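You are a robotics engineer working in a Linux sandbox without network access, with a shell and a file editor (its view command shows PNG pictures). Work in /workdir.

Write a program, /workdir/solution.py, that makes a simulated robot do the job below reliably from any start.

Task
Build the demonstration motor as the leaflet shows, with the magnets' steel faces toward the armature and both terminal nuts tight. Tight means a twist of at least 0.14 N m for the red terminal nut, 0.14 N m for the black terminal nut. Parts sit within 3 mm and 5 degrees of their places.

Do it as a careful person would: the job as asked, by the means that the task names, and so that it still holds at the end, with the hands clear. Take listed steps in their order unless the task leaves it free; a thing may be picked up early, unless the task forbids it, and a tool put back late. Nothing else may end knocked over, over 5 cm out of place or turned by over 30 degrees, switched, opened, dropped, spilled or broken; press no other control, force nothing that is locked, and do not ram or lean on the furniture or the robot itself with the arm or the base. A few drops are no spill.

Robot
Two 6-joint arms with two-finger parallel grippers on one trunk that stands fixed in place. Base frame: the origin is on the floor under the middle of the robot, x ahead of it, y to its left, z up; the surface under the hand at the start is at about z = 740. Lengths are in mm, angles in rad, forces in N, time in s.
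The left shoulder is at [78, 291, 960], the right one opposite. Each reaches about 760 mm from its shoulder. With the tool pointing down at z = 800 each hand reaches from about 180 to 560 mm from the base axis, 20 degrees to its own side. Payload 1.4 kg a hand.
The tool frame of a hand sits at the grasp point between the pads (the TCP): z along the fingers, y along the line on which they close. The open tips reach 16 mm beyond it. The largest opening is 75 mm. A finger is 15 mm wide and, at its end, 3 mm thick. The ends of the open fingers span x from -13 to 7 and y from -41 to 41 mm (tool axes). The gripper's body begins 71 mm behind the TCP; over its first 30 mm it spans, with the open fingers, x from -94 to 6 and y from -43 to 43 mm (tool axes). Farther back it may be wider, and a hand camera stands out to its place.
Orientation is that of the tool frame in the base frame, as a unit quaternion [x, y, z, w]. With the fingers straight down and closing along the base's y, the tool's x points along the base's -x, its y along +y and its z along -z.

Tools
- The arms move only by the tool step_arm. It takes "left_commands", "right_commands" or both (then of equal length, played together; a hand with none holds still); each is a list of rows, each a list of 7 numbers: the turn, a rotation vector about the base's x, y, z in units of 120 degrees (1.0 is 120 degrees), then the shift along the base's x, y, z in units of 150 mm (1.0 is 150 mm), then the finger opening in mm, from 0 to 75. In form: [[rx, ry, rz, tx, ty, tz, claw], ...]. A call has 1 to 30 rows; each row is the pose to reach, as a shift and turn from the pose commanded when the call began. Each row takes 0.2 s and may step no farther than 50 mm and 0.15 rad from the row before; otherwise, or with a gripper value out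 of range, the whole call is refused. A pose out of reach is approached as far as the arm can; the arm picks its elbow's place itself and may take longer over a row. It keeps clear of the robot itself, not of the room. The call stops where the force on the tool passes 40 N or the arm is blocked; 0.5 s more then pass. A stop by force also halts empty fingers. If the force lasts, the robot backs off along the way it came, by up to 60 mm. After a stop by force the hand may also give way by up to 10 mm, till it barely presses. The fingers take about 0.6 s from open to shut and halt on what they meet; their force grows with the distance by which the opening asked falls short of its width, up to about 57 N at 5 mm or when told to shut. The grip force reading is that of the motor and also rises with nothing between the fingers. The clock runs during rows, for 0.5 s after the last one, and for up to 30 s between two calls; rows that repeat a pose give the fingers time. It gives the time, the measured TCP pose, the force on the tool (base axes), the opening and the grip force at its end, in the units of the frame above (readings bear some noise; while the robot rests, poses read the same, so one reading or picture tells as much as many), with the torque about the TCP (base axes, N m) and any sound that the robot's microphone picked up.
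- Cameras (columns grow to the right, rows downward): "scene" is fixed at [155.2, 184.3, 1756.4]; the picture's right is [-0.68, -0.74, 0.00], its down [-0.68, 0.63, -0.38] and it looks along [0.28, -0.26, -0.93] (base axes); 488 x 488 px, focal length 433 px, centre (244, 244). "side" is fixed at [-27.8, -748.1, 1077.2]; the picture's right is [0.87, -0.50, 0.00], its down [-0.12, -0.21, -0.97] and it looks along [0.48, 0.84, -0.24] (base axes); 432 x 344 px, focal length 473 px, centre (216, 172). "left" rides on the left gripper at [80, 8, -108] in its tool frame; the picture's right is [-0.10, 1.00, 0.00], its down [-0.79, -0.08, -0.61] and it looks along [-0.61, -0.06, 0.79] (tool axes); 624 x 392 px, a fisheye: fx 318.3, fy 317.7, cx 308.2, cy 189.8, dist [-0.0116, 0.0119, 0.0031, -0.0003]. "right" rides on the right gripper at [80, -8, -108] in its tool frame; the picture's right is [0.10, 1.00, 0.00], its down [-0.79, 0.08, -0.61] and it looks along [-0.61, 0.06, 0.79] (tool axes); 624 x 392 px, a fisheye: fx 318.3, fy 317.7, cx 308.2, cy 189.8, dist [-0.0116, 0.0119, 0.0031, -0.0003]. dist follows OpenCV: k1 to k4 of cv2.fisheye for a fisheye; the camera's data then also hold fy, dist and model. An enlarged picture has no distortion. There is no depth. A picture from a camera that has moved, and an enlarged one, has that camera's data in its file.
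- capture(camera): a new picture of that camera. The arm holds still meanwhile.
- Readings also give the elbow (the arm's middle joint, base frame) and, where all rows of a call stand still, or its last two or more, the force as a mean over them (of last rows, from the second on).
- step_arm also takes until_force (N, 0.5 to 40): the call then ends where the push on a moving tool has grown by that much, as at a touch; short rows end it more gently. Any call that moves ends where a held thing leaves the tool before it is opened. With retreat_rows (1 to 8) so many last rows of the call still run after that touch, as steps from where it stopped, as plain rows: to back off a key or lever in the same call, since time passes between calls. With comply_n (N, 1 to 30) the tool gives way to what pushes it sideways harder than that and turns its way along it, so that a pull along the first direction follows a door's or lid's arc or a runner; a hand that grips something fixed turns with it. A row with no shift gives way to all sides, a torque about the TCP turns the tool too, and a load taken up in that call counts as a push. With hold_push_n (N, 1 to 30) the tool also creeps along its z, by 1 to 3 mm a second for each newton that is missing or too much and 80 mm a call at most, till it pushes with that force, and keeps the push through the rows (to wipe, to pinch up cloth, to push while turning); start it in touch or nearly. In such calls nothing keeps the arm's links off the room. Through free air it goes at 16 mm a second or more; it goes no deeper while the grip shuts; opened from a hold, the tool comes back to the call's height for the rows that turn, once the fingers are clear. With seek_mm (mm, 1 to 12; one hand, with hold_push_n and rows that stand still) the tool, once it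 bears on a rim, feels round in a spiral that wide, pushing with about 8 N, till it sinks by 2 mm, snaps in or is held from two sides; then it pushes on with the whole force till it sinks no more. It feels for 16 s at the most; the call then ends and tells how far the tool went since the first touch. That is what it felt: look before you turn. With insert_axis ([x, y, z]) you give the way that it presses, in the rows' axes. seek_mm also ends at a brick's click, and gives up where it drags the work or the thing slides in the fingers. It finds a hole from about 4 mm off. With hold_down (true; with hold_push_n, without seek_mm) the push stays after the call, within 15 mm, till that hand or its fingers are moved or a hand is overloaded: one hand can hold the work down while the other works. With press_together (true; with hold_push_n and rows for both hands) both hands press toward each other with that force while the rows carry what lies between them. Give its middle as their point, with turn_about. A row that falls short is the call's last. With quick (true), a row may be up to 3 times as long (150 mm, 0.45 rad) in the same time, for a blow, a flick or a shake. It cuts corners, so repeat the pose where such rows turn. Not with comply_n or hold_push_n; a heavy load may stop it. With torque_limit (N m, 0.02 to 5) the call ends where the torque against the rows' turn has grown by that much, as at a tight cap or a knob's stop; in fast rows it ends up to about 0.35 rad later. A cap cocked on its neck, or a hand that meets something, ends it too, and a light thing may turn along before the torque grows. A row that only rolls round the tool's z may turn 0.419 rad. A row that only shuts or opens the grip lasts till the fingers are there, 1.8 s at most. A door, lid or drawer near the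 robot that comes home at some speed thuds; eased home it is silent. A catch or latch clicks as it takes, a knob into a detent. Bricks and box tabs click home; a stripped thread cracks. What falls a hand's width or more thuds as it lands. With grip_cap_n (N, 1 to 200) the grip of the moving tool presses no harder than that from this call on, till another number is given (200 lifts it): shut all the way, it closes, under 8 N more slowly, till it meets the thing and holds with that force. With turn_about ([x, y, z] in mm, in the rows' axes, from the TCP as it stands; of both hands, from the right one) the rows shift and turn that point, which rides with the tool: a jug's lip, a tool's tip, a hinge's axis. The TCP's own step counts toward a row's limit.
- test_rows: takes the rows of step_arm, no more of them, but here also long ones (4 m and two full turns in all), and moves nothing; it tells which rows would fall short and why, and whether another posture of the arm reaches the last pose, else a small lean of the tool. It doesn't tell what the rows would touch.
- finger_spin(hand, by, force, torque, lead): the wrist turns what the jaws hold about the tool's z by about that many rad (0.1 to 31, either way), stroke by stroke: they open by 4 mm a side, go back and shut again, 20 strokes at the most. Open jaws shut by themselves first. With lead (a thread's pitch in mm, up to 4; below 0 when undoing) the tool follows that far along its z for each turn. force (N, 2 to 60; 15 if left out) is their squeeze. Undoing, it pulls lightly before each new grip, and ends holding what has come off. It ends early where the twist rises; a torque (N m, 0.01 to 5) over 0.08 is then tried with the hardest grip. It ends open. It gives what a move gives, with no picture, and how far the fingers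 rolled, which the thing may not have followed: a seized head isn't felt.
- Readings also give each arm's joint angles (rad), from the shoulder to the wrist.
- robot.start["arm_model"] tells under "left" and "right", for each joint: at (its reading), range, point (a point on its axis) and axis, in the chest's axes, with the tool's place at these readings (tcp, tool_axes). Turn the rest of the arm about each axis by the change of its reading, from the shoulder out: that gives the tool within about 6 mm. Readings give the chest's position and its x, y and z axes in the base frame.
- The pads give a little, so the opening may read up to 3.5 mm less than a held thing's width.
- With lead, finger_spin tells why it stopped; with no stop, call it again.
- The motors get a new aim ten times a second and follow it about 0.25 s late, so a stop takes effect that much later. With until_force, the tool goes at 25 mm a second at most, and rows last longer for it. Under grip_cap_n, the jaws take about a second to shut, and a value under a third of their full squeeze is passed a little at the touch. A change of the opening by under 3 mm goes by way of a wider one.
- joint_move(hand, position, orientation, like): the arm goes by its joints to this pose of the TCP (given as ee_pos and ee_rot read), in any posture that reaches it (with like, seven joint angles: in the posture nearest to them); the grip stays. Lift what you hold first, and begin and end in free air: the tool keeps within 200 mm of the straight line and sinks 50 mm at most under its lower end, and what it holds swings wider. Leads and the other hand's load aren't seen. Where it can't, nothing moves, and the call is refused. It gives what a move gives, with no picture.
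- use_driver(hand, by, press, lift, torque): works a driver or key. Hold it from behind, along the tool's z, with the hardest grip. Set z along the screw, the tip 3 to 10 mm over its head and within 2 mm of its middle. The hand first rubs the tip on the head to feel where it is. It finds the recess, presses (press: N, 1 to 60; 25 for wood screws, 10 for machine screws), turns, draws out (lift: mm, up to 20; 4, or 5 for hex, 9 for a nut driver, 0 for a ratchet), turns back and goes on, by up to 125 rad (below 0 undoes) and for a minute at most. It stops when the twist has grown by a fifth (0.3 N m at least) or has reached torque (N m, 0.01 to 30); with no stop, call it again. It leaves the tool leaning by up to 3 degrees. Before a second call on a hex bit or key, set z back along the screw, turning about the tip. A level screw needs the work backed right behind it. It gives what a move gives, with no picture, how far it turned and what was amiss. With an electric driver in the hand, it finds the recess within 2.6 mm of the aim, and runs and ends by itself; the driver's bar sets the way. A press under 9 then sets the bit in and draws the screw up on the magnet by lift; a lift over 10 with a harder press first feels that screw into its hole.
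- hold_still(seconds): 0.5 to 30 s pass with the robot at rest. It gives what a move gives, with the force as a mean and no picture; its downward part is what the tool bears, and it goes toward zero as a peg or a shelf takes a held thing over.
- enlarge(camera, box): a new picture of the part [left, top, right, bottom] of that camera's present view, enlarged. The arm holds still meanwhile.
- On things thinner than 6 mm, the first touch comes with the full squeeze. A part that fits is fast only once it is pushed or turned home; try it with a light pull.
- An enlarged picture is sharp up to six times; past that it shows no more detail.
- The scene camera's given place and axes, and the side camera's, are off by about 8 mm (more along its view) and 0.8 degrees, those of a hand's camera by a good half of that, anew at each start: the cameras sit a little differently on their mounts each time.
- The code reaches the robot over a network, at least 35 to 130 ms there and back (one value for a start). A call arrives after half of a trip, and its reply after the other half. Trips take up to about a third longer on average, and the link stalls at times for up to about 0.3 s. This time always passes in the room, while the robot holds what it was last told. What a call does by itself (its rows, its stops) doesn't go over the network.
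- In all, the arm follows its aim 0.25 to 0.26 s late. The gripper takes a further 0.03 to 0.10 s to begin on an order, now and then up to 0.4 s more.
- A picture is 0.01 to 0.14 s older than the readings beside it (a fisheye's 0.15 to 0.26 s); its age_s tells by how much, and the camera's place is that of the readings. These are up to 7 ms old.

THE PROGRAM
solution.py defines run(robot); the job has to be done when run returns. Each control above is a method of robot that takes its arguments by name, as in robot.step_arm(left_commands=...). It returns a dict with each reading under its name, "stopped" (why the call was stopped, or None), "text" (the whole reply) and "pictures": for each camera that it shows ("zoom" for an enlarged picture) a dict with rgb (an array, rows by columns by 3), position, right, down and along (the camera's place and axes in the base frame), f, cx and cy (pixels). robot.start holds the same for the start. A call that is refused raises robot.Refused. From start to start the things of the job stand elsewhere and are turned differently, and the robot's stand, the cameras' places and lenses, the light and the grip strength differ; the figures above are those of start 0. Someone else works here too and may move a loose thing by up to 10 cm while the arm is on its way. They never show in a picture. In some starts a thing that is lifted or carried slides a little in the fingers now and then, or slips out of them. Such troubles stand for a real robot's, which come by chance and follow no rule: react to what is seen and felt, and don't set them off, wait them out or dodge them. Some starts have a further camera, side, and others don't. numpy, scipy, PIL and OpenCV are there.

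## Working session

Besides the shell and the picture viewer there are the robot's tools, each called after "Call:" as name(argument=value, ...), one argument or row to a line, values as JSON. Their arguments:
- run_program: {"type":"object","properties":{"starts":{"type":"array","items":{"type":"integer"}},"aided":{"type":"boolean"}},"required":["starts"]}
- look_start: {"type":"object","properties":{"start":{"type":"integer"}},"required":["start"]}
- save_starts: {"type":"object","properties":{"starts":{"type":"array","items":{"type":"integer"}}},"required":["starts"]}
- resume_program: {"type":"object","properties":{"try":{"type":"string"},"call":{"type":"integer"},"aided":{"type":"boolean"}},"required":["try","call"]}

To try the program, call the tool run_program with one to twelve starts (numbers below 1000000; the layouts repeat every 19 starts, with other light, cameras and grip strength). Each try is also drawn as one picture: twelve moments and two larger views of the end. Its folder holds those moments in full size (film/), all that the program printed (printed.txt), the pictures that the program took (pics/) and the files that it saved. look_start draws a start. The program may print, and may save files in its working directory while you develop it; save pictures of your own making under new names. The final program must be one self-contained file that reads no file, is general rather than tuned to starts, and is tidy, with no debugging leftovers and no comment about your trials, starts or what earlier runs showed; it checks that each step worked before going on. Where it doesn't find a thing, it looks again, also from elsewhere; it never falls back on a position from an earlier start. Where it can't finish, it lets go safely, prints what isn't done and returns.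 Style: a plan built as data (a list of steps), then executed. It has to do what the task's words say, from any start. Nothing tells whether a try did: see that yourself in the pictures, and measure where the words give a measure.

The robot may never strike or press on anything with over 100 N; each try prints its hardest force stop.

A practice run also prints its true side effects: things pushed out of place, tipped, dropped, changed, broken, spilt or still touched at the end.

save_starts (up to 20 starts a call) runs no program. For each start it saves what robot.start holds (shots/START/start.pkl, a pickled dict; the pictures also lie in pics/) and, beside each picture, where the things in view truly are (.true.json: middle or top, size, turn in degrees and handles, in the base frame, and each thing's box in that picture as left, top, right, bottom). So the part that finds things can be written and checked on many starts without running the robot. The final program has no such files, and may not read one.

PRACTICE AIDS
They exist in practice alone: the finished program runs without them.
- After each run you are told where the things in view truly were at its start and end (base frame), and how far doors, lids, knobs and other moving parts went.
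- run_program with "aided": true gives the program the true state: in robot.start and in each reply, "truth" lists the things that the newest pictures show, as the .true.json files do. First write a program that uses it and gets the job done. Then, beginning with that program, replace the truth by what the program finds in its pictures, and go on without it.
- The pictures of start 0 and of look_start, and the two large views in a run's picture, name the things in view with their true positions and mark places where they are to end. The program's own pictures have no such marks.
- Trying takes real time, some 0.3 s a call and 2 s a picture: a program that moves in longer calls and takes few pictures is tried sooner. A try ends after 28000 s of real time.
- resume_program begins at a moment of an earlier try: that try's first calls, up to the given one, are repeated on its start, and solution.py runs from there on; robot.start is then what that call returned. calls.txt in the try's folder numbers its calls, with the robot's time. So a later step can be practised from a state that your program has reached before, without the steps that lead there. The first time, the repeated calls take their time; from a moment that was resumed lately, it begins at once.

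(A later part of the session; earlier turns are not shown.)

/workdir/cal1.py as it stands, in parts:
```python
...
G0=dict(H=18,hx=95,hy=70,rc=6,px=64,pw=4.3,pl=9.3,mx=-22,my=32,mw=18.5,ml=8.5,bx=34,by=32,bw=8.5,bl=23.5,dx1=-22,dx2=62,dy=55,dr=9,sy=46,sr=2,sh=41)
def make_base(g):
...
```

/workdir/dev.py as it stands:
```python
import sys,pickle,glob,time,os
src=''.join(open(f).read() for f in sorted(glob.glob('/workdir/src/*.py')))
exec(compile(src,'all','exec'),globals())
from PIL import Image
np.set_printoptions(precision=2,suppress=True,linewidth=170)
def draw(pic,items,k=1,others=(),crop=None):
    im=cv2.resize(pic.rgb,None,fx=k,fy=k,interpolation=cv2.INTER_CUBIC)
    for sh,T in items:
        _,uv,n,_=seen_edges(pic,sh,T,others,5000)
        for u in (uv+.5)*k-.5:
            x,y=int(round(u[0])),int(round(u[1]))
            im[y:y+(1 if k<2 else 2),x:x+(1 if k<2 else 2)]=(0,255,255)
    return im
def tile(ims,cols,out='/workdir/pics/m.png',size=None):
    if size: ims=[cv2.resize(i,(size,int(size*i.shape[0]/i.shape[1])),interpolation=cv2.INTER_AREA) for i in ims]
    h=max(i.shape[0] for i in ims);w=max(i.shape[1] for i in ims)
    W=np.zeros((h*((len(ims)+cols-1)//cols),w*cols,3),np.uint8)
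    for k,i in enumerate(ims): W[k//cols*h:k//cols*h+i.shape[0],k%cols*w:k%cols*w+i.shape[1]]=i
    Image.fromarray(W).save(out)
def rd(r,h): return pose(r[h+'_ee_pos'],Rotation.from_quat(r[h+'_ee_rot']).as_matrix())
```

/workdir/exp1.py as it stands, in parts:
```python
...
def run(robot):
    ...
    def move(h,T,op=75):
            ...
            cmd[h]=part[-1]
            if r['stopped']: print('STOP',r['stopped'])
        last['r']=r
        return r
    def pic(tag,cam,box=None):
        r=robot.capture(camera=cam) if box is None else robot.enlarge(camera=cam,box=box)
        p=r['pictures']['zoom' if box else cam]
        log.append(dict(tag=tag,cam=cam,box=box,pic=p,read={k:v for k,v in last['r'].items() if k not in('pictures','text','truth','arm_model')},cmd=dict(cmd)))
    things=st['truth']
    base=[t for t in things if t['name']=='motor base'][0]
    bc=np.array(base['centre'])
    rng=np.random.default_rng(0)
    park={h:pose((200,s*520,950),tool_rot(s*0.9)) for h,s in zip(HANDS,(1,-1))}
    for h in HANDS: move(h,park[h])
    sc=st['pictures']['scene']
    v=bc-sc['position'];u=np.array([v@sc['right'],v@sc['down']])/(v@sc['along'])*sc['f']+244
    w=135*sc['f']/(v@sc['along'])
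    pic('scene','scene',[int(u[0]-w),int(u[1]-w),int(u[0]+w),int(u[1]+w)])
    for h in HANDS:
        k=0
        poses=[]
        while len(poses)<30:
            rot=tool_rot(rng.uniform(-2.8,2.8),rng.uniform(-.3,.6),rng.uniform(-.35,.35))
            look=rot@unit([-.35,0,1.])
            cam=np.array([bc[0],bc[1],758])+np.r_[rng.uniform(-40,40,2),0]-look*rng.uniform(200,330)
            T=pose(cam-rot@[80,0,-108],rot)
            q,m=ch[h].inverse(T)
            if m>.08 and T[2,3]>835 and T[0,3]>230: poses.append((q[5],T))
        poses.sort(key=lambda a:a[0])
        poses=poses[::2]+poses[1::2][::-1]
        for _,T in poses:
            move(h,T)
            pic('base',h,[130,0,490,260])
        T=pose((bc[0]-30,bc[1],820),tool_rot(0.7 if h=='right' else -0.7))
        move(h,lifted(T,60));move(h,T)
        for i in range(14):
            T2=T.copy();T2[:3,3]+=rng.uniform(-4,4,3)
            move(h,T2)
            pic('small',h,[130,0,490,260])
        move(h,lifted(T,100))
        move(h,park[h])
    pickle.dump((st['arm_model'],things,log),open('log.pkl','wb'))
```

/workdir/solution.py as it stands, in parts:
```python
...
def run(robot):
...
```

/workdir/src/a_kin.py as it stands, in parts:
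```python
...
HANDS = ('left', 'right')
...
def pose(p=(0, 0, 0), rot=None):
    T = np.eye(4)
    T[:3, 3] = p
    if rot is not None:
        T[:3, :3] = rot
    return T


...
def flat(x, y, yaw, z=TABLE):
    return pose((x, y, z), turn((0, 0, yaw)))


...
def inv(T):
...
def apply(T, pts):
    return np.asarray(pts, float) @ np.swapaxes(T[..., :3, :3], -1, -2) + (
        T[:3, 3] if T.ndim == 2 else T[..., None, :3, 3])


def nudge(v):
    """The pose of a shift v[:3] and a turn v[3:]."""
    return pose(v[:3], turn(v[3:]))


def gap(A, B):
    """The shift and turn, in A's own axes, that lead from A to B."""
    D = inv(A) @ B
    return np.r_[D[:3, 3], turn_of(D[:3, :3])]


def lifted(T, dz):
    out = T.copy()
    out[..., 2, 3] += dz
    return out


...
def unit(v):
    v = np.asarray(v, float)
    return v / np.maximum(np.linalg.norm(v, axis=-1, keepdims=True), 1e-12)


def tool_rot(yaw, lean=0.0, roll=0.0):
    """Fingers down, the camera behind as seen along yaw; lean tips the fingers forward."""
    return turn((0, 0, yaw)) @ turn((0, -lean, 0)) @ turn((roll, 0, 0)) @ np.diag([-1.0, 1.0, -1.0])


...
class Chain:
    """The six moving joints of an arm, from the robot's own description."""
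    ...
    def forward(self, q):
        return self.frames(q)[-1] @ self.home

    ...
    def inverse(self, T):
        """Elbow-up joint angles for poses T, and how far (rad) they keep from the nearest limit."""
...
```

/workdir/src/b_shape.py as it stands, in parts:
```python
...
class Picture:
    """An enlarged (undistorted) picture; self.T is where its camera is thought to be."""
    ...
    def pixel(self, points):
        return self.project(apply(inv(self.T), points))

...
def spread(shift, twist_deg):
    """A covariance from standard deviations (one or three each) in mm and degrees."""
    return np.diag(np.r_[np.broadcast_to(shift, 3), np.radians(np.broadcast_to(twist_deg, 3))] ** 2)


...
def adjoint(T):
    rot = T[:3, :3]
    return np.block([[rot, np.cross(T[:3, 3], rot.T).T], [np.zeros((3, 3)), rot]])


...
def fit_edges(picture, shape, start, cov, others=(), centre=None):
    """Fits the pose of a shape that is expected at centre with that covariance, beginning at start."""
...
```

```bash
cd /workdir; python3 - <<'EOF'
s=open('exp1.py').read()
head=s[:s.index("    things=st['truth']")]
open('exphead.py','w').write(head)
open('exp2.py','w').write(head+'''    things=st['truth']
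    rng=np.random.default_rng(0)
    park={h:pose((200,s*520,950),tool_rot(s*0.9)) for h,s in zip(HANDS,(1,-1))}
    for h in HANDS: move(h,park[h])
    mount={h:inv(rd(st,h))@Picture(st['pictures'][h]).told for h in HANDS}
    def box_for(C,P,rad):
        v=apply(inv(C),P);th=np.arctan2(np.hypot(*v[:2]),v[2]);u=unit(v[:2])*th*318.3+[308.2,189.8]
        w=rad/np.linalg.norm(v)*318
        return [int(max(0,u[0]-w)),int(max(0,u[1]-w)),int(min(624,u[0]+w)),int(min(392,u[1]+w))]
    def views(h,P,n,tag,rad,zmin=835):
        poses=[];tries=0
        while len(poses)<n and tries<20000:
            tries+=1
            rot=tool_rot(rng.uniform(-3.1,3.1),rng.uniform(-.5,.6),rng.uniform(-.5,.5))
            look=rot@unit([-.33,0,1.])
            cam=P-look*rng.uniform(170,230)
            T=pose(cam-rot@[80,0,-108],rot)
            q,m=ch[h].inverse(T)
            if m>.06 and T[2,3]>zmin and 230<T[0,3]<680 and all(np.linalg.norm(look-l)>.33 for _,_,l in poses): poses.append((q[5],T,look))
        poses.sort(key=lambda a:a[0])
        for _,T,_ in poses:
            move(h,T)
            pic(tag,h,box_for(T@mount[h],P,rad))
    get=lambda n,k=0:np.array([t for t in things if t['name']==n][k]['centre'])
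    views('left',get('bearing post',0),6,'post',52)
    views('left',get('bearing post',0)+[0,-30,-10],3,'rack',90)
    views('left',get('armature'),6,'armature',105)
    move('left',park['left'])
    views('right',get('red field magnet'),6,'red',55)
    views('right',get('blue field magnet'),3,'blue',55)
    views('right',get('brush holder',1),7,'holder',50)
    views('right',get('black terminal nut'),5,'black',35)
    views('right',get('red terminal nut'),3,'rednut',35)
    views('right',np.array([520,-350,745]),2,'plate',80)
    for h in HANDS[::-1]:
        T=pose((330,330 if h=='left' else -450,900),tool_rot(0))
        for op in (75,50,25,12,0):
            move(h,T,op);move(h,T,op);pic('finger',h,[150,60,470,320])
        move(h,lifted(T,40));move(h,park[h])
    # the left camera looks at the right gripper
    Tl=pose((330,120,900),tool_rot(-np.pi/2,.45))
    move('left',Tl)
    for yaw,op in ((0,40),(np.pi/2,40),(2.4,40),(-1.1,40),(0,75)):
        T=pose((350,-90,870),tool_rot(yaw))
        move('right',T,op);move('right',T,op)
        pic('grip','left',box_for(Tl@mount['left'],T[:3,3]+[0,0,60],150))
        pic('grip','side',[170,60,400,290])
    pickle.dump((st['arm_model'],things,log),open('log.pkl','wb'))
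''')
EOF
cat src/a_kin.py src/b_shape.py exp2.py > solution.py
```

```text
(no output)
```

Call:
run_program(
  starts=[7],
  aided=true,
)

```text
start 7: the program ran to its end; ended at 323 s after 155 calls; force stops 0; side effects: none; picture: runs/005_start7/film.png
truly, at the start (base frame, mm): motor base middle [398.0, -11.0, 760.0], turned 4.0 degrees; armature middle [640.0, 165.0, 774.0], turned -90.0 degrees; bearing post middle [520.0, 180.0, 771.0], turned -90.0 degrees; red field magnet middle [508.0, -272.0, 770.0], turned -46.0 degrees; brush holder middle [618.0, -187.0, 762.0], turned -8.0 degrees; bearing post middle [520.0, 120.0, 771.0], turned -90.0 degrees; blue field magnet middle [396.0, -314.0, 770.0], turned -153.0 degrees; brush holder middle [559.0, -122.0, 762.0], turned 11.0 degrees; red terminal nut middle [551.0, -209.0, 747.0], turned 174.0 degrees; black terminal nut middle [474.0, -136.0, 747.0], turned -135.0 degrees
truly, at the end (base frame, mm): motor base middle [398.0, -11.0, 760.0], turned 4.0 degrees; armature middle [640.0, 165.0, 774.0], turned -90.0 degrees; bearing post middle [520.0, 180.0, 771.0], turned -90.0 degrees; red field magnet middle [508.0, -272.0, 770.0], turned -46.0 degrees; brush holder middle [618.0, -187.0, 762.0], turned -8.0 degrees; bearing post middle [520.0, 120.0, 771.0], turned -90.0 degrees; blue field magnet middle [396.0, -314.0, 770.0], turned -153.0 degrees; brush holder middle [559.0, -122.0, 762.0], turned 11.0 degrees; red terminal nut middle [551.0, -209.0, 747.0], turned 174.0 degrees; black terminal nut middle [474.0, -136.0, 747.0], turned -135.0 degrees
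```

```bash
cd /workdir; cat runs/005_start7/printed.txt; python3 - <<'EOF'
from dev import *
am,things,log=pickle.load(open('runs/005_start7/log.pkl','rb'))
print([(i,e['tag']) for i,e in enumerate(log)])
tile([log[i]['pic']['rgb'] for i in (0,2,4,6,9,11,13,15,17,24,26,28,31,33,36,39)],4,size=480)
EOF
```

```text
[(0, 'post'), (1, 'post'), (2, 'post'), (3, 'post'), (4, 'post'), (5, 'post'), (6, 'rack'), (7, 'rack'), (8, 'rack'), (9, 'armature'), (10, 'armature'), (11, 'armature'), (12, 'armature'), (13, 'armature'), (14, 'armature'), (15, 'red'), (16, 'red'), (17, 'red'), (18, 'red'), (19, 'red'), (20, 'red'), (21, 'blue'), (22, 'blue'), (23, 'blue'), (24, 'holder'), (25, 'holder'), (26, 'holder'), (27, 'holder'), (28, 'holder'), (29, 'holder'), (30, 'holder'), (31, 'black'), (32, 'black'), (33, 'black'), (34, 'black'), (35, 'black'), (36, 'rednut'), (37, 'rednut'), (38, 'rednut'), (39, 'plate'), (40, 'plate'), (41, 'finger'), (42, 'finger'), (43, 'finger'), (44, 'finger'), (45, 'finger'), (46, 'finger'), (47, 'finger'), (48, 'finger'), (49, 'finger'), (50, 'finger'), (51, 'grip'), (52, 'grip'), (53, 'grip'), (54, 'grip'), (55, 'grip'), (56, 'grip'), (57, 'grip'), (58, 'grip'), (59, 'grip'), (60, 'grip')]
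```

View /workdir/pics/m.png

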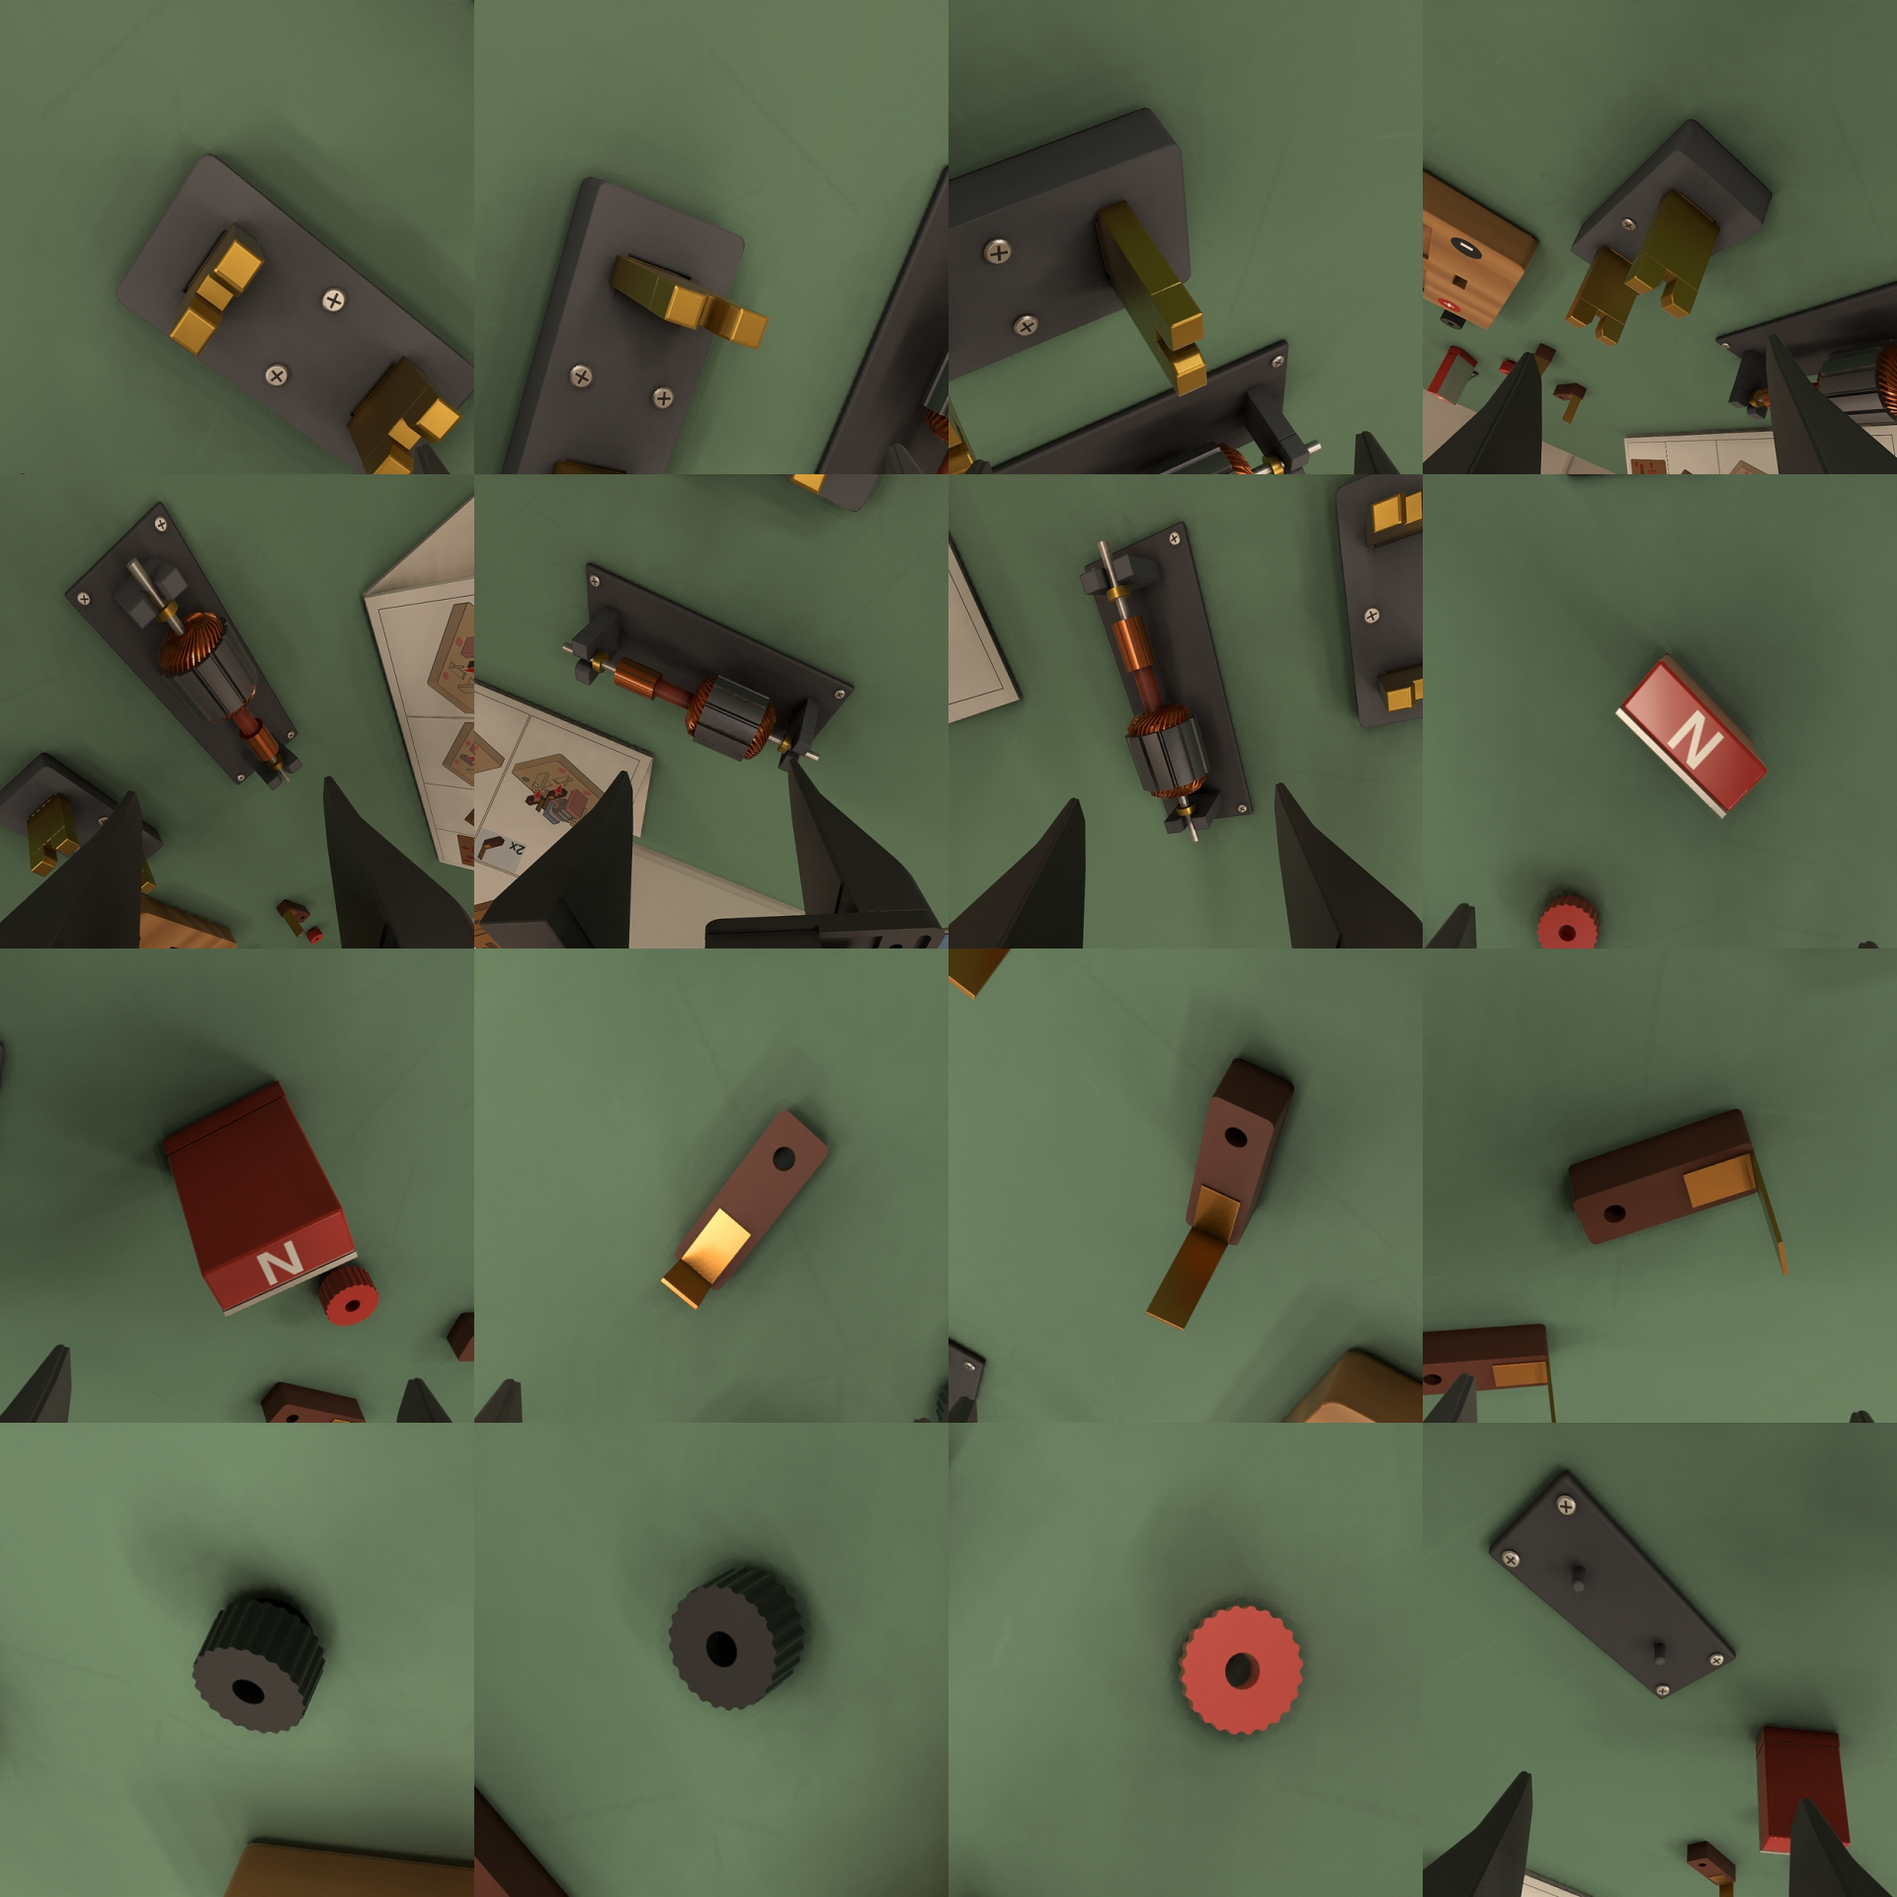

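```bash
cd /workdir; python3 - <<'EOF'
from dev import *
am,things,log=pickle.load(open('runs/005_start7/log.pkl','rb'))
tile([log[i]['pic']['rgb'] for i in (41,43,45,51,53,55,57,52,54)],3,size=560)
EOF
```

```text
(no output)
```

View /workdir/pics/m.png

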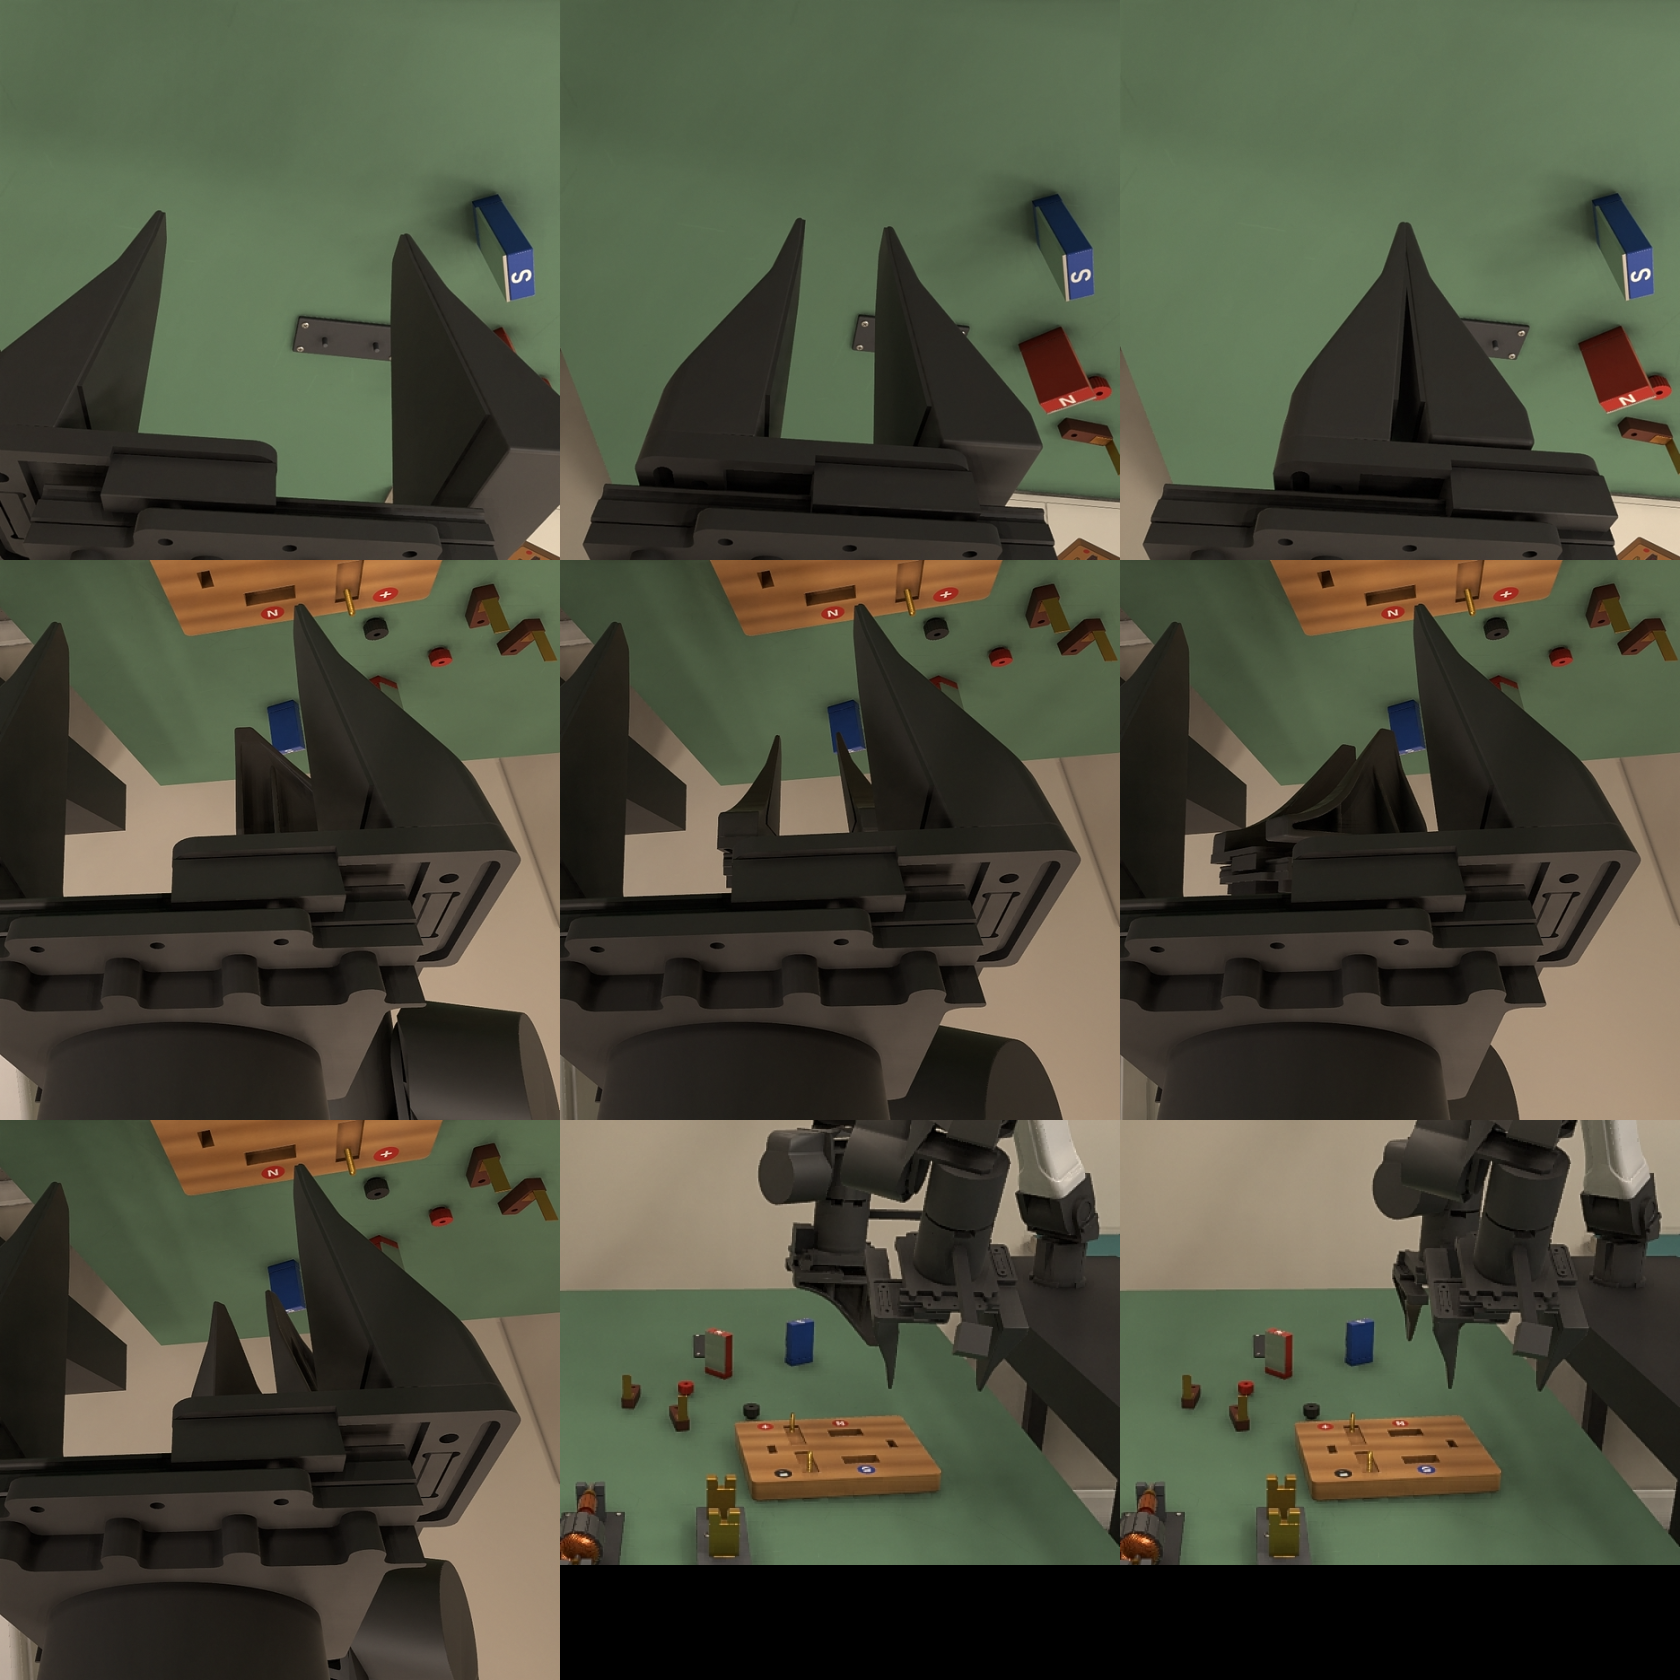

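```bash
cd /workdir
cat > src/d_calib.py <<'EOF'


# ----------------------------------------------------------------------------
# Calibration: one least-squares estimate of both arms, the cameras and the things on the table
# ----------------------------------------------------------------------------

LINK_MASSES = (1.24, 0.85, 0.46, 0.35, 0.75)
FLEX = np.radians([0.0, 0.04, 0.02, 0.45, 0.7, 0.0])
PLAY = np.radians(0.13)


def screws(T):
    """Nudges in T's own axes as nudges of the base frame."""
    return adjoint(T)


class Estimate:
    """Unknown poses and joint offsets with their priors, and the sightings that tie them together."""

    def __init__(self):
        self.value, self.prior, self.weight, self.sightings = [], [], [], []
        self.cov = np.zeros((0, 0))

    def add(self, value, cov):
        self.value.append(value)
        self.prior.append(value)
        self.weight.append(np.linalg.inv(cov))
        self.cov = np.pad(self.cov, (0, 6))
        self.cov[-6:, -6:] = cov
        return len(self.value) - 1

    def relate(self, eye, thing):
        """The thing's pose as the eye should see it, and how that moves with the unknowns."""
        C, slopes, noise = eye(self)
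        T, own = thing(self)
        back = adjoint(inv(T))
        J = np.zeros((6, len(self.cov)))
        for sign, parts in ((-1, slopes), (1, own)):
            for k, M in parts.items():
                J[:, 6 * k:6 * k + 6] += sign * back @ M
        return inv(C) @ T, J, back @ noise @ back.T

    def expect(self, eye, thing):
        Z, J, noise = self.relate(eye, thing)
        return Z, J @ self.cov @ J.T + noise

    def learn(self, eye, thing, Z, info):
        self.sightings.append((eye, thing, Z, info))
        for _ in range(5):
            A, b = np.zeros_like(self.cov), np.zeros(len(self.cov))
            for k, (value, prior, weight) in enumerate(zip(self.value, self.prior, self.weight)):
                A[6 * k:6 * k + 6, 6 * k:6 * k + 6] = weight
                b[6 * k:6 * k + 6] = weight @ (prior - value if value.ndim == 1 else gap(value, prior))
            for eye, thing, Z, info in self.sightings:
                expected, J, noise = self.relate(eye, thing)
                W = np.linalg.solve(np.eye(6) + info @ noise, info)
                miss = gap(expected, Z)
                if Z is not self.sightings[-1][2]:
                    W = W / (1 + miss @ W @ miss / 40)
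                A += J.T @ W @ J
                b += J.T @ W @ miss
            self.cov = np.linalg.inv(A)
            step = (self.cov @ b).reshape(-1, 6)
            self.value = [v + s if v.ndim == 1 else v @ nudge(s) for v, s in zip(self.value, step)]
            if np.abs(step[:, 3:]).max() < 0.004:
                break

    def standing(self, T, cov):
        """A new unknown: the pose of a thing that stands still."""
        k = self.add(T, cov)
        return lambda est: (est.value[k], {k: adjoint(est.value[k])})

    def fixed_camera(self, told):
        k = self.add(told, spread((8, 8, 12), 0.9))
        return lambda est: (est.value[k], {k: adjoint(est.value[k])}, np.zeros((6, 6)))


class TrueArm:
    """Where an arm truly is for given motor angles."""

    def __init__(self, estimate, chain, mount):
        self.est, self.chain = estimate, chain
        self.root = estimate.add(pose(chain.foot), spread((2, 2, 1.5), (0.4, 0.5, 0.05)))
        self.offset = estimate.add(np.zeros(6), np.diag(np.radians([2.5, 1, 1, 2.5, 2, 2.5]) ** 2))
        self.mount = estimate.add(mount, spread((4.5, 4.5, 6), 0.45))

    def flex(self, q):
        """How far the joints give under the weight of the links."""
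        chain, frames = self.chain, self.chain.frames(q)
        p = chain.points
        centres = ((p[1] + p[2]) / 2, (p[2] + p[3]) / 2, p[4], p[5], p[5] + 50 * chain.home[:3, 2])
        weights = [(apply(frames[k + 2], c), 9.81e-3 * m) for k, (c, m) in enumerate(zip(centres, LINK_MASSES))]
        torque = np.zeros(6)
        for j in range(1, 5):
            axis, point = frames[j][:3, :3] @ chain.axes[j], apply(frames[j], p[j])
            torque[j] = -sum(w * np.cross(axis, c - point)[2] for c, w in weights[j - 1:])
        return FLEX * torque

    def stand(self):
        return self.est.value[self.root] @ pose(-self.chain.foot)

    def tool(self, q):
        return self.stand() @ self.chain.forward(q + self.flex(q) + self.est.value[self.offset])

    def angles(self, T):
        """The motor angles that bring the tool truly to T."""
        q = self.chain.inverse(inv(self.stand()) @ T)[0] - self.est.value[self.offset]
        return q - self.flex(q)

    def room(self, T):
        """For many true poses: rough motor angles, and their distance from the joints' limits."""
        q, room = self.chain.inverse(inv(self.stand()) @ T)
        q = q - self.est.value[self.offset]
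        limits = self.chain.range
        return q, np.minimum(room, np.minimum(q - limits[:, 0], limits[:, 1] - q).min(-1))

    def eye(self, q):
        """The hand's camera at these motor angles, for the estimate."""
        bent = q + self.flex(q)

        def camera(est):
            stand, frames = self.stand(), self.chain.frames(bent + est.value[self.offset])
            C = stand @ frames[-1] @ self.chain.home @ est.value[self.mount]
            joints = np.zeros((6, 6))
            for j in range(6):
                link = stand @ frames[j]
                axis = link[:3, :3] @ self.chain.axes[j]
                joints[:, j] = np.r_[np.cross(apply(link, self.chain.points[j]), axis), axis]
            own = adjoint(C)
            noise = own @ spread(0.4, 0.08) @ own.T + PLAY ** 2 * np.outer(joints[:, 0], joints[:, 0])
            return C, {self.root: adjoint(est.value[self.root]), self.offset: joints, self.mount: own}, noise
        return camera

    def own_eye(self, est):
        """The hand's camera in the tool's own frame."""
        C = est.value[self.mount]
        own = adjoint(C)
        return C, {self.mount: own}, own @ spread(0.1, 0.05) @ own.T
EOF
python3 - <<'EOF'
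import re
s=open('/workdir/src/d_calib.py').read()
a=s.index('def screws');b=s.index('class Estimate')
open('/workdir/src/d_calib.py','w').write(s[:a]+s[b:])
EOF
cat > cal5.py <<'EOF'
from dev import *
def calibrate(run,n=30,verbose=False):
    data=pickle.load(open('cal.pkl','rb'))
    st=pickle.load(open(f'shots/{run.split("start")[1]}/start.pkl','rb'))
    b=pickle.load(open(f'runs/{run}/log.pkl','rb'))[1][0];TB=flat(*b['centre'][:2],np.radians(b['yaw']))
    est=Estimate();arms={}
    base=est.standing(TB,spread((1,1,.05),(.02,.02,1)))
    for h in HANDS:
        ch=Chain(st['arm_model'][h],np.array([0,0,960.]));rows=data[run,h]
        mount=inv(rd(st,h))@Picture(st['pictures'][h]).told
        a=arms[h]=TrueArm(est,ch,mount)
        for k in np.random.default_rng(0).permutation(30)[:n]:
            r=rows[k];q=ch.inverse(r['tool'])[0];Z=inv(r['C'])@TB
            e,c=est.expect(a.eye(q),base)
            if verbose: print(h,gap(e,Z)*[1,1,1,57,57,57],np.sqrt(np.diag(c))*[1,1,1,57,57,57])
            est.learn(a.eye(q),base,Z,np.linalg.inv(spread(.1,.06)))
    return est,arms
if __name__=='__main__':
    t=time.time();est,arms=calibrate('004_start7',7,True);print(time.time()-t)
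    t=time.time();est,arms=calibrate('004_start7',30);print(time.time()-t)
    for h,a in arms.items(): print(np.degrees(est.value[a.offset]),gap(est.prior[a.mount],est.value[a.mount])*[1,1,1,57,57,57],gap(est.prior[a.root],est.value[a.root])*[1,1,1,57,57,57])
    pickle.dump(est.value,open('cal7.pkl','wb'))
EOF
python3 cal5.py
cat > exp3.py <<'EOF'
    things=st['truth']
    park={h:pose((200,s*520,950),tool_rot(s*0.9)) for h,s in zip(HANDS,(1,-1))}
    move('right',park['right'])
    sd=Picture(st['pictures']['side'])
    def box(P,rad):
        u=sd.pixel(P);w=rad*sd.f/np.linalg.norm(P-sd.T[:3,3]);return [int(u[0]-w),int(u[1]-w),int(u[0]+w),int(u[1]+w)]
    pic('sidebase','side',box(np.array([398,-11,760.]),130))
    for yaw,lean,roll,op in ((0,0,.42,50),(0,0,.0,50),(-np.pi/2+.2,.42,0,50),(np.pi/2+.1,-.3,0,50),(0.6,0,.3,50),(-0.6,0,.3,50),(-np.pi/2+.2,.42,0,15)):
        T=pose((440,330,900),tool_rot(yaw,lean,roll))
        move('left',T,op);move('left',T,op)
        pic('grip','side',box(apply(T,[-25,0,-30]),75))
        pic('gripall','side',box(apply(T,[-10,0,-110]),170))
    pickle.dump((st['arm_model'],things,log),open('log.pkl','wb'))
EOF
cat src/a_kin.py src/b_shape.py exphead.py exp3.py > solution.py
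```

```text
left [-10.12  -6.93   0.53  -0.78   1.94   4.25] [22.12 19.21 12.28  2.29  3.03  3.47]
left [ 2.54 -2.41  0.66 -0.5  -0.   -0.27] [8.95 9.53 3.87 1.34 1.09 0.31]
left [ 0.43  0.01 -0.66 -0.08 -0.17  0.07] [1.42 1.27 0.72 0.15 0.15 0.19]
left [ 0.52 -1.59  0.96  0.01 -0.15 -0.12] [1.18 1.35 0.96 0.14 0.12 0.18]
left [-0.75  2.18 -1.33  0.24  0.43 -0.04] [1.82 1.64 1.19 0.3  0.25 0.22]
left [ 1.07  0.79  0.35 -0.05 -0.09  0.22] [1.15 1.06 0.59 0.11 0.11 0.17]
left [ 1.08 -0.05  0.45 -0.12 -0.15  0.13] [1.14 1.04 0.7  0.11 0.1  0.17]
right [ -9.   -12.28 -10.26  -1.16   3.1   -1.42] [20.53 22.47 11.18  2.48  2.61  3.56]
right [8.65 6.35 1.15 0.06 0.06 0.32] [8.95 8.61 1.58 0.82 0.83 0.25]
right [-1.61  3.18 -2.87 -0.04  0.68 -0.12] [1.29 2.39 1.08 0.13 0.23 0.23]
right [-1.66  1.97 -0.65  0.13  0.18  0.41] [1.08 1.35 0.66 0.12 0.13 0.18]
right [ 1.76 -0.76  0.74  0.03 -0.12 -0.19] [1.1  1.34 0.99 0.16 0.14 0.17]
right [ 0.37 -0.16  0.23 -0.06  0.22 -0.36] [1.04 1.16 0.55 0.11 0.1  0.17]
right [-0.58  1.62  0.04  0.04 -0.02  0.16] [1.12 1.25 0.72 0.15 0.13 0.17]
0.19709467887878418
1.0165956020355225
[-0.5  -0.39  0.43  0.8   0.18 -4.33] [ 5.67 -2.16 -6.96 -0.13 -0.29 -0.21] [ 2.69 -4.12 -0.91  0.31 -0.27  0.  ]
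[ 0.97 -0.19  0.49 -3.03  0.76 -0.72] [-1.32  1.06 -6.62 -0.03 -0.2  -0.15] [-5.64 -2.35  0.34 -0.07 -0.59  0.  ]
```

Call:
run_program(
  starts=[7],
  aided=true,
)

```text
start 7: the program crashed; ended at 14 s after 10 calls; force stops 0; side effects: none; picture: runs/006_start7/film.png
truly, at the start (base frame, mm): motor base middle [398.0, -11.0, 760.0], turned 4.0 degrees; armature middle [640.0, 165.0, 774.0], turned -90.0 degrees; bearing post middle [520.0, 180.0, 771.0], turned -90.0 degrees; red field magnet middle [508.0, -272.0, 770.0], turned -46.0 degrees; brush holder middle [618.0, -187.0, 762.0], turned -8.0 degrees; bearing post middle [520.0, 120.0, 771.0], turned -90.0 degrees; blue field magnet middle [396.0, -314.0, 770.0], turned -153.0 degrees; brush holder middle [559.0, -122.0, 762.0], turned 11.0 degrees; red terminal nut middle [551.0, -209.0, 747.0], turned 174.0 degrees; black terminal nut middle [474.0, -136.0, 747.0], turned -135.0 degrees
truly, at the end (base frame, mm): motor base middle [398.0, -11.0, 760.0], turned 4.0 degrees; armature middle [640.0, 165.0, 774.0], turned -90.0 degrees; bearing post middle [520.0, 180.0, 771.0], turned -90.0 degrees; red field magnet middle [508.0, -272.0, 770.0], turned -46.0 degrees; brush holder middle [618.0, -187.0, 762.0], turned -8.0 degrees; bearing post middle [520.0, 120.0, 771.0], turned -90.0 degrees; blue field magnet middle [396.0, -314.0, 770.0], turned -153.0 degrees; brush holder middle [559.0, -122.0, 762.0], turned 11.0 degrees; red terminal nut middle [551.0, -209.0, 747.0], turned 174.0 degrees; black terminal nut middle [474.0, -136.0, 747.0], turned -135.0 degrees
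Traceback (most recent call last):
  File "solution.py", line 483, in run
    pic('gripall','side',box(apply(T,[-10,0,-110]),170))
    ~~~^^^^^^^^^^^^^^^^^^^^^^^^^^^^^^^^^^^^^^^^^^^^^^^^^
  File "solution.py", line 469, in pic
    r=robot.capture(camera=cam) if box is None else robot.enlarge(camera=cam,box=box)
                                                    ~~~~~~~~~~~~~^^^^^^^^^^^^^^^^^^^^
Refused: 434 is not a number from 0 to 432
```

```bash
cd /workdir; sed -i 's/return \[int(u\[0\]-w),int(u\[1\]-w),int(u\[0\]+w),int(u\[1\]+w)\]/return [int(max(0,u[0]-w)),int(max(0,u[1]-w)),int(min(432,u[0]+w)),int(min(344,u[1]+w))]/' exp3.py; sed -i 's/spread((2, 2, 1.5), (0.4, 0.5, 0.05))/spread((4, 4, 2), (0.4, 0.5, 0.05))/' src/d_calib.py; cat src/a_kin.py src/b_shape.py exphead.py exp3.py > solution.py; python3 cal5.py | tail -2
```

```text
[-0.31 -0.41  0.45  0.81  0.18 -4.33] [ 5.67 -2.12 -7.01 -0.13 -0.29 -0.21] [ 3.29 -4.25 -1.02  0.31 -0.27  0.  ]
[ 0.76 -0.17  0.47 -3.03  0.76 -0.72] [-1.32  1.05 -6.6  -0.03 -0.2  -0.15] [-7.25 -2.37  0.37 -0.07 -0.6   0.  ]
```

Call:
run_program(
  starts=[7],
)

```text
start 7: the program crashed; ended at 0 s after 0 calls; force stops 0; side effects: none; picture: runs/007_start7/film.png
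truly, at the start (base frame, mm): motor base middle [398.0, -11.0, 760.0], turned 4.0 degrees; armature middle [640.0, 165.0, 774.0], turned -90.0 degrees; bearing post middle [520.0, 180.0, 771.0], turned -90.0 degrees; red field magnet middle [508.0, -272.0, 770.0], turned -46.0 degrees; brush holder middle [618.0, -187.0, 762.0], turned -8.0 degrees; bearing post middle [520.0, 120.0, 771.0], turned -90.0 degrees; blue field magnet middle [396.0, -314.0, 770.0], turned -153.0 degrees; brush holder middle [559.0, -122.0, 762.0], turned 11.0 degrees; red terminal nut middle [551.0, -209.0, 747.0], turned 174.0 degrees; black terminal nut middle [474.0, -136.0, 747.0], turned -135.0 degrees
truly, at the end (base frame, mm): motor base middle [398.0, -11.0, 760.0], turned 4.0 degrees; armature middle [640.0, 165.0, 774.0], turned -90.0 degrees; bearing post middle [520.0, 180.0, 771.0], turned -90.0 degrees; red field magnet middle [508.0, -272.0, 770.0], turned -46.0 degrees; brush holder middle [618.0, -187.0, 762.0], turned -8.0 degrees; bearing post middle [520.0, 120.0, 771.0], turned -90.0 degrees; blue field magnet middle [396.0, -314.0, 770.0], turned -153.0 degrees; brush holder middle [559.0, -122.0, 762.0], turned 11.0 degrees; red terminal nut middle [551.0, -209.0, 747.0], turned 174.0 degrees; black terminal nut middle [474.0, -136.0, 747.0], turned -135.0 degrees
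Traceback (most recent call last):
  File "solution.py", line 472, in run
    things=st['truth']
           ~~^^^^^^^^^
KeyError: 'truth'
```

```bash
cd /workdir; ls runs; tail -3 runs/007_start7/printed.txt
```

```text
002_start7
003_start7
004_start7
004_start9
005_start7
006_start7
007_start7
    things=st['truth']
           ~~^^^^^^^^^
KeyError: 'truth'
```

Call:
run_program(
  starts=[7],
  aided=true,
)

```text
start 7: the program ran to its end; ended at 46 s after 30 calls; force stops 0; side effects: none; picture: runs/008_start7/film.png
truly, at the start (base frame, mm): motor base middle [398.0, -11.0, 760.0], turned 4.0 degrees; armature middle [640.0, 165.0, 774.0], turned -90.0 degrees; bearing post middle [520.0, 180.0, 771.0], turned -90.0 degrees; red field magnet middle [508.0, -272.0, 770.0], turned -46.0 degrees; brush holder middle [618.0, -187.0, 762.0], turned -8.0 degrees; bearing post middle [520.0, 120.0, 771.0], turned -90.0 degrees; blue field magnet middle [396.0, -314.0, 770.0], turned -153.0 degrees; brush holder middle [559.0, -122.0, 762.0], turned 11.0 degrees; red terminal nut middle [551.0, -209.0, 747.0], turned 174.0 degrees; black terminal nut middle [474.0, -136.0, 747.0], turned -135.0 degrees
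truly, at the end (base frame, mm): motor base middle [398.0, -11.0, 760.0], turned 4.0 degrees; armature middle [640.0, 165.0, 774.0], turned -90.0 degrees; bearing post middle [520.0, 180.0, 771.0], turned -90.0 degrees; red field magnet middle [508.0, -272.0, 770.0], turned -46.0 degrees; brush holder middle [618.0, -187.0, 762.0], turned -8.0 degrees; bearing post middle [520.0, 120.0, 771.0], turned -90.0 degrees; blue field magnet middle [396.0, -314.0, 770.0], turned -153.0 degrees; brush holder middle [559.0, -122.0, 762.0], turned 11.0 degrees; red terminal nut middle [551.0, -209.0, 747.0], turned 174.0 degrees; black terminal nut middle [474.0, -136.0, 747.0], turned -135.0 degrees
```

```bash
cd /workdir; cat > fing.py <<'EOF'
from dev import *
from cal5 import calibrate
from cal1 import make_base,G0
g=dict(G0,H=20,hx=95,rc=6,mw=18.4,ml=8.4,by=31.85,bw=8.75,bl=23.8,dx2=62.1,dx1=-21.95,dy=55.05,sr=2.4,sh=40.8)
B=make_base(g)
est,arms=calibrate('004_start7')
TB=est.value[0]
am,things,log=pickle.load(open('runs/008_start7/log.pkl','rb'))
p=Picture(log[0]['pic']);f=fit_edges(p,B,TB,spread(12,1));f=fit_edges(p,B,f.T,spread(3,1));print(f.share,gap(TB,f.T))
C=TB@inv(f.T)@p.T
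ims=[]
a=arms['left']
for i in (1,5,2,6):
    e=log[i];p=Picture(e['pic']);p.T=C
    T=a.tool(a.chain.inverse(rd(e['read'],'left'))[0])
    print(unit(apply(inv(T),C[:3,3])))
    side=i in(1,2)
    S=7 if i%2 else 2.6
    us,vs=np.meshgrid(np.arange(900)/S-(105 if i%2 else 190)+(0 if side else 40 if i%2 else 20),np.arange(900)/S-(100 if i%2 else 320))
    P=np.stack([us,0*us+(25 if i%2 else 0),vs] if side else [0*us,us,vs],-1)
    uv=p.pixel(apply(T,P.reshape(-1,3))).reshape(900,900,2).astype(np.float32)
    im=cv2.remap(p.rgb,uv,None,cv2.INTER_CUBIC);im=(255*(im/255.)**.6).astype(np.uint8)
    st=10 if i%2 else 20
    for k in range(-400,400,st):
        x=int((k-us[0,0])*S);y=int((k-vs[0,0])*S)
        if 0<=x<900: im[::4,x]=(0,255,255);cv2.putText(im,str(k),(x-8,12),0,.4,(255,255,0))
        if 0<=y<900: im[y,::4]=(0,255,255);cv2.putText(im,str(k),(2,y),0,.4,(255,255,0))
    ims.append(im)
tile(ims,2)
EOF
python3 fing.py
```

```text
0.8569449186325073 [-2.33 -9.15  1.19 -0.    0.   -0.01]
[-0.1   0.99 -0.08]
[ 0.57  0.29 -0.77]
[-0.1   0.99 -0.08]
[ 0.57  0.29 -0.77]
```

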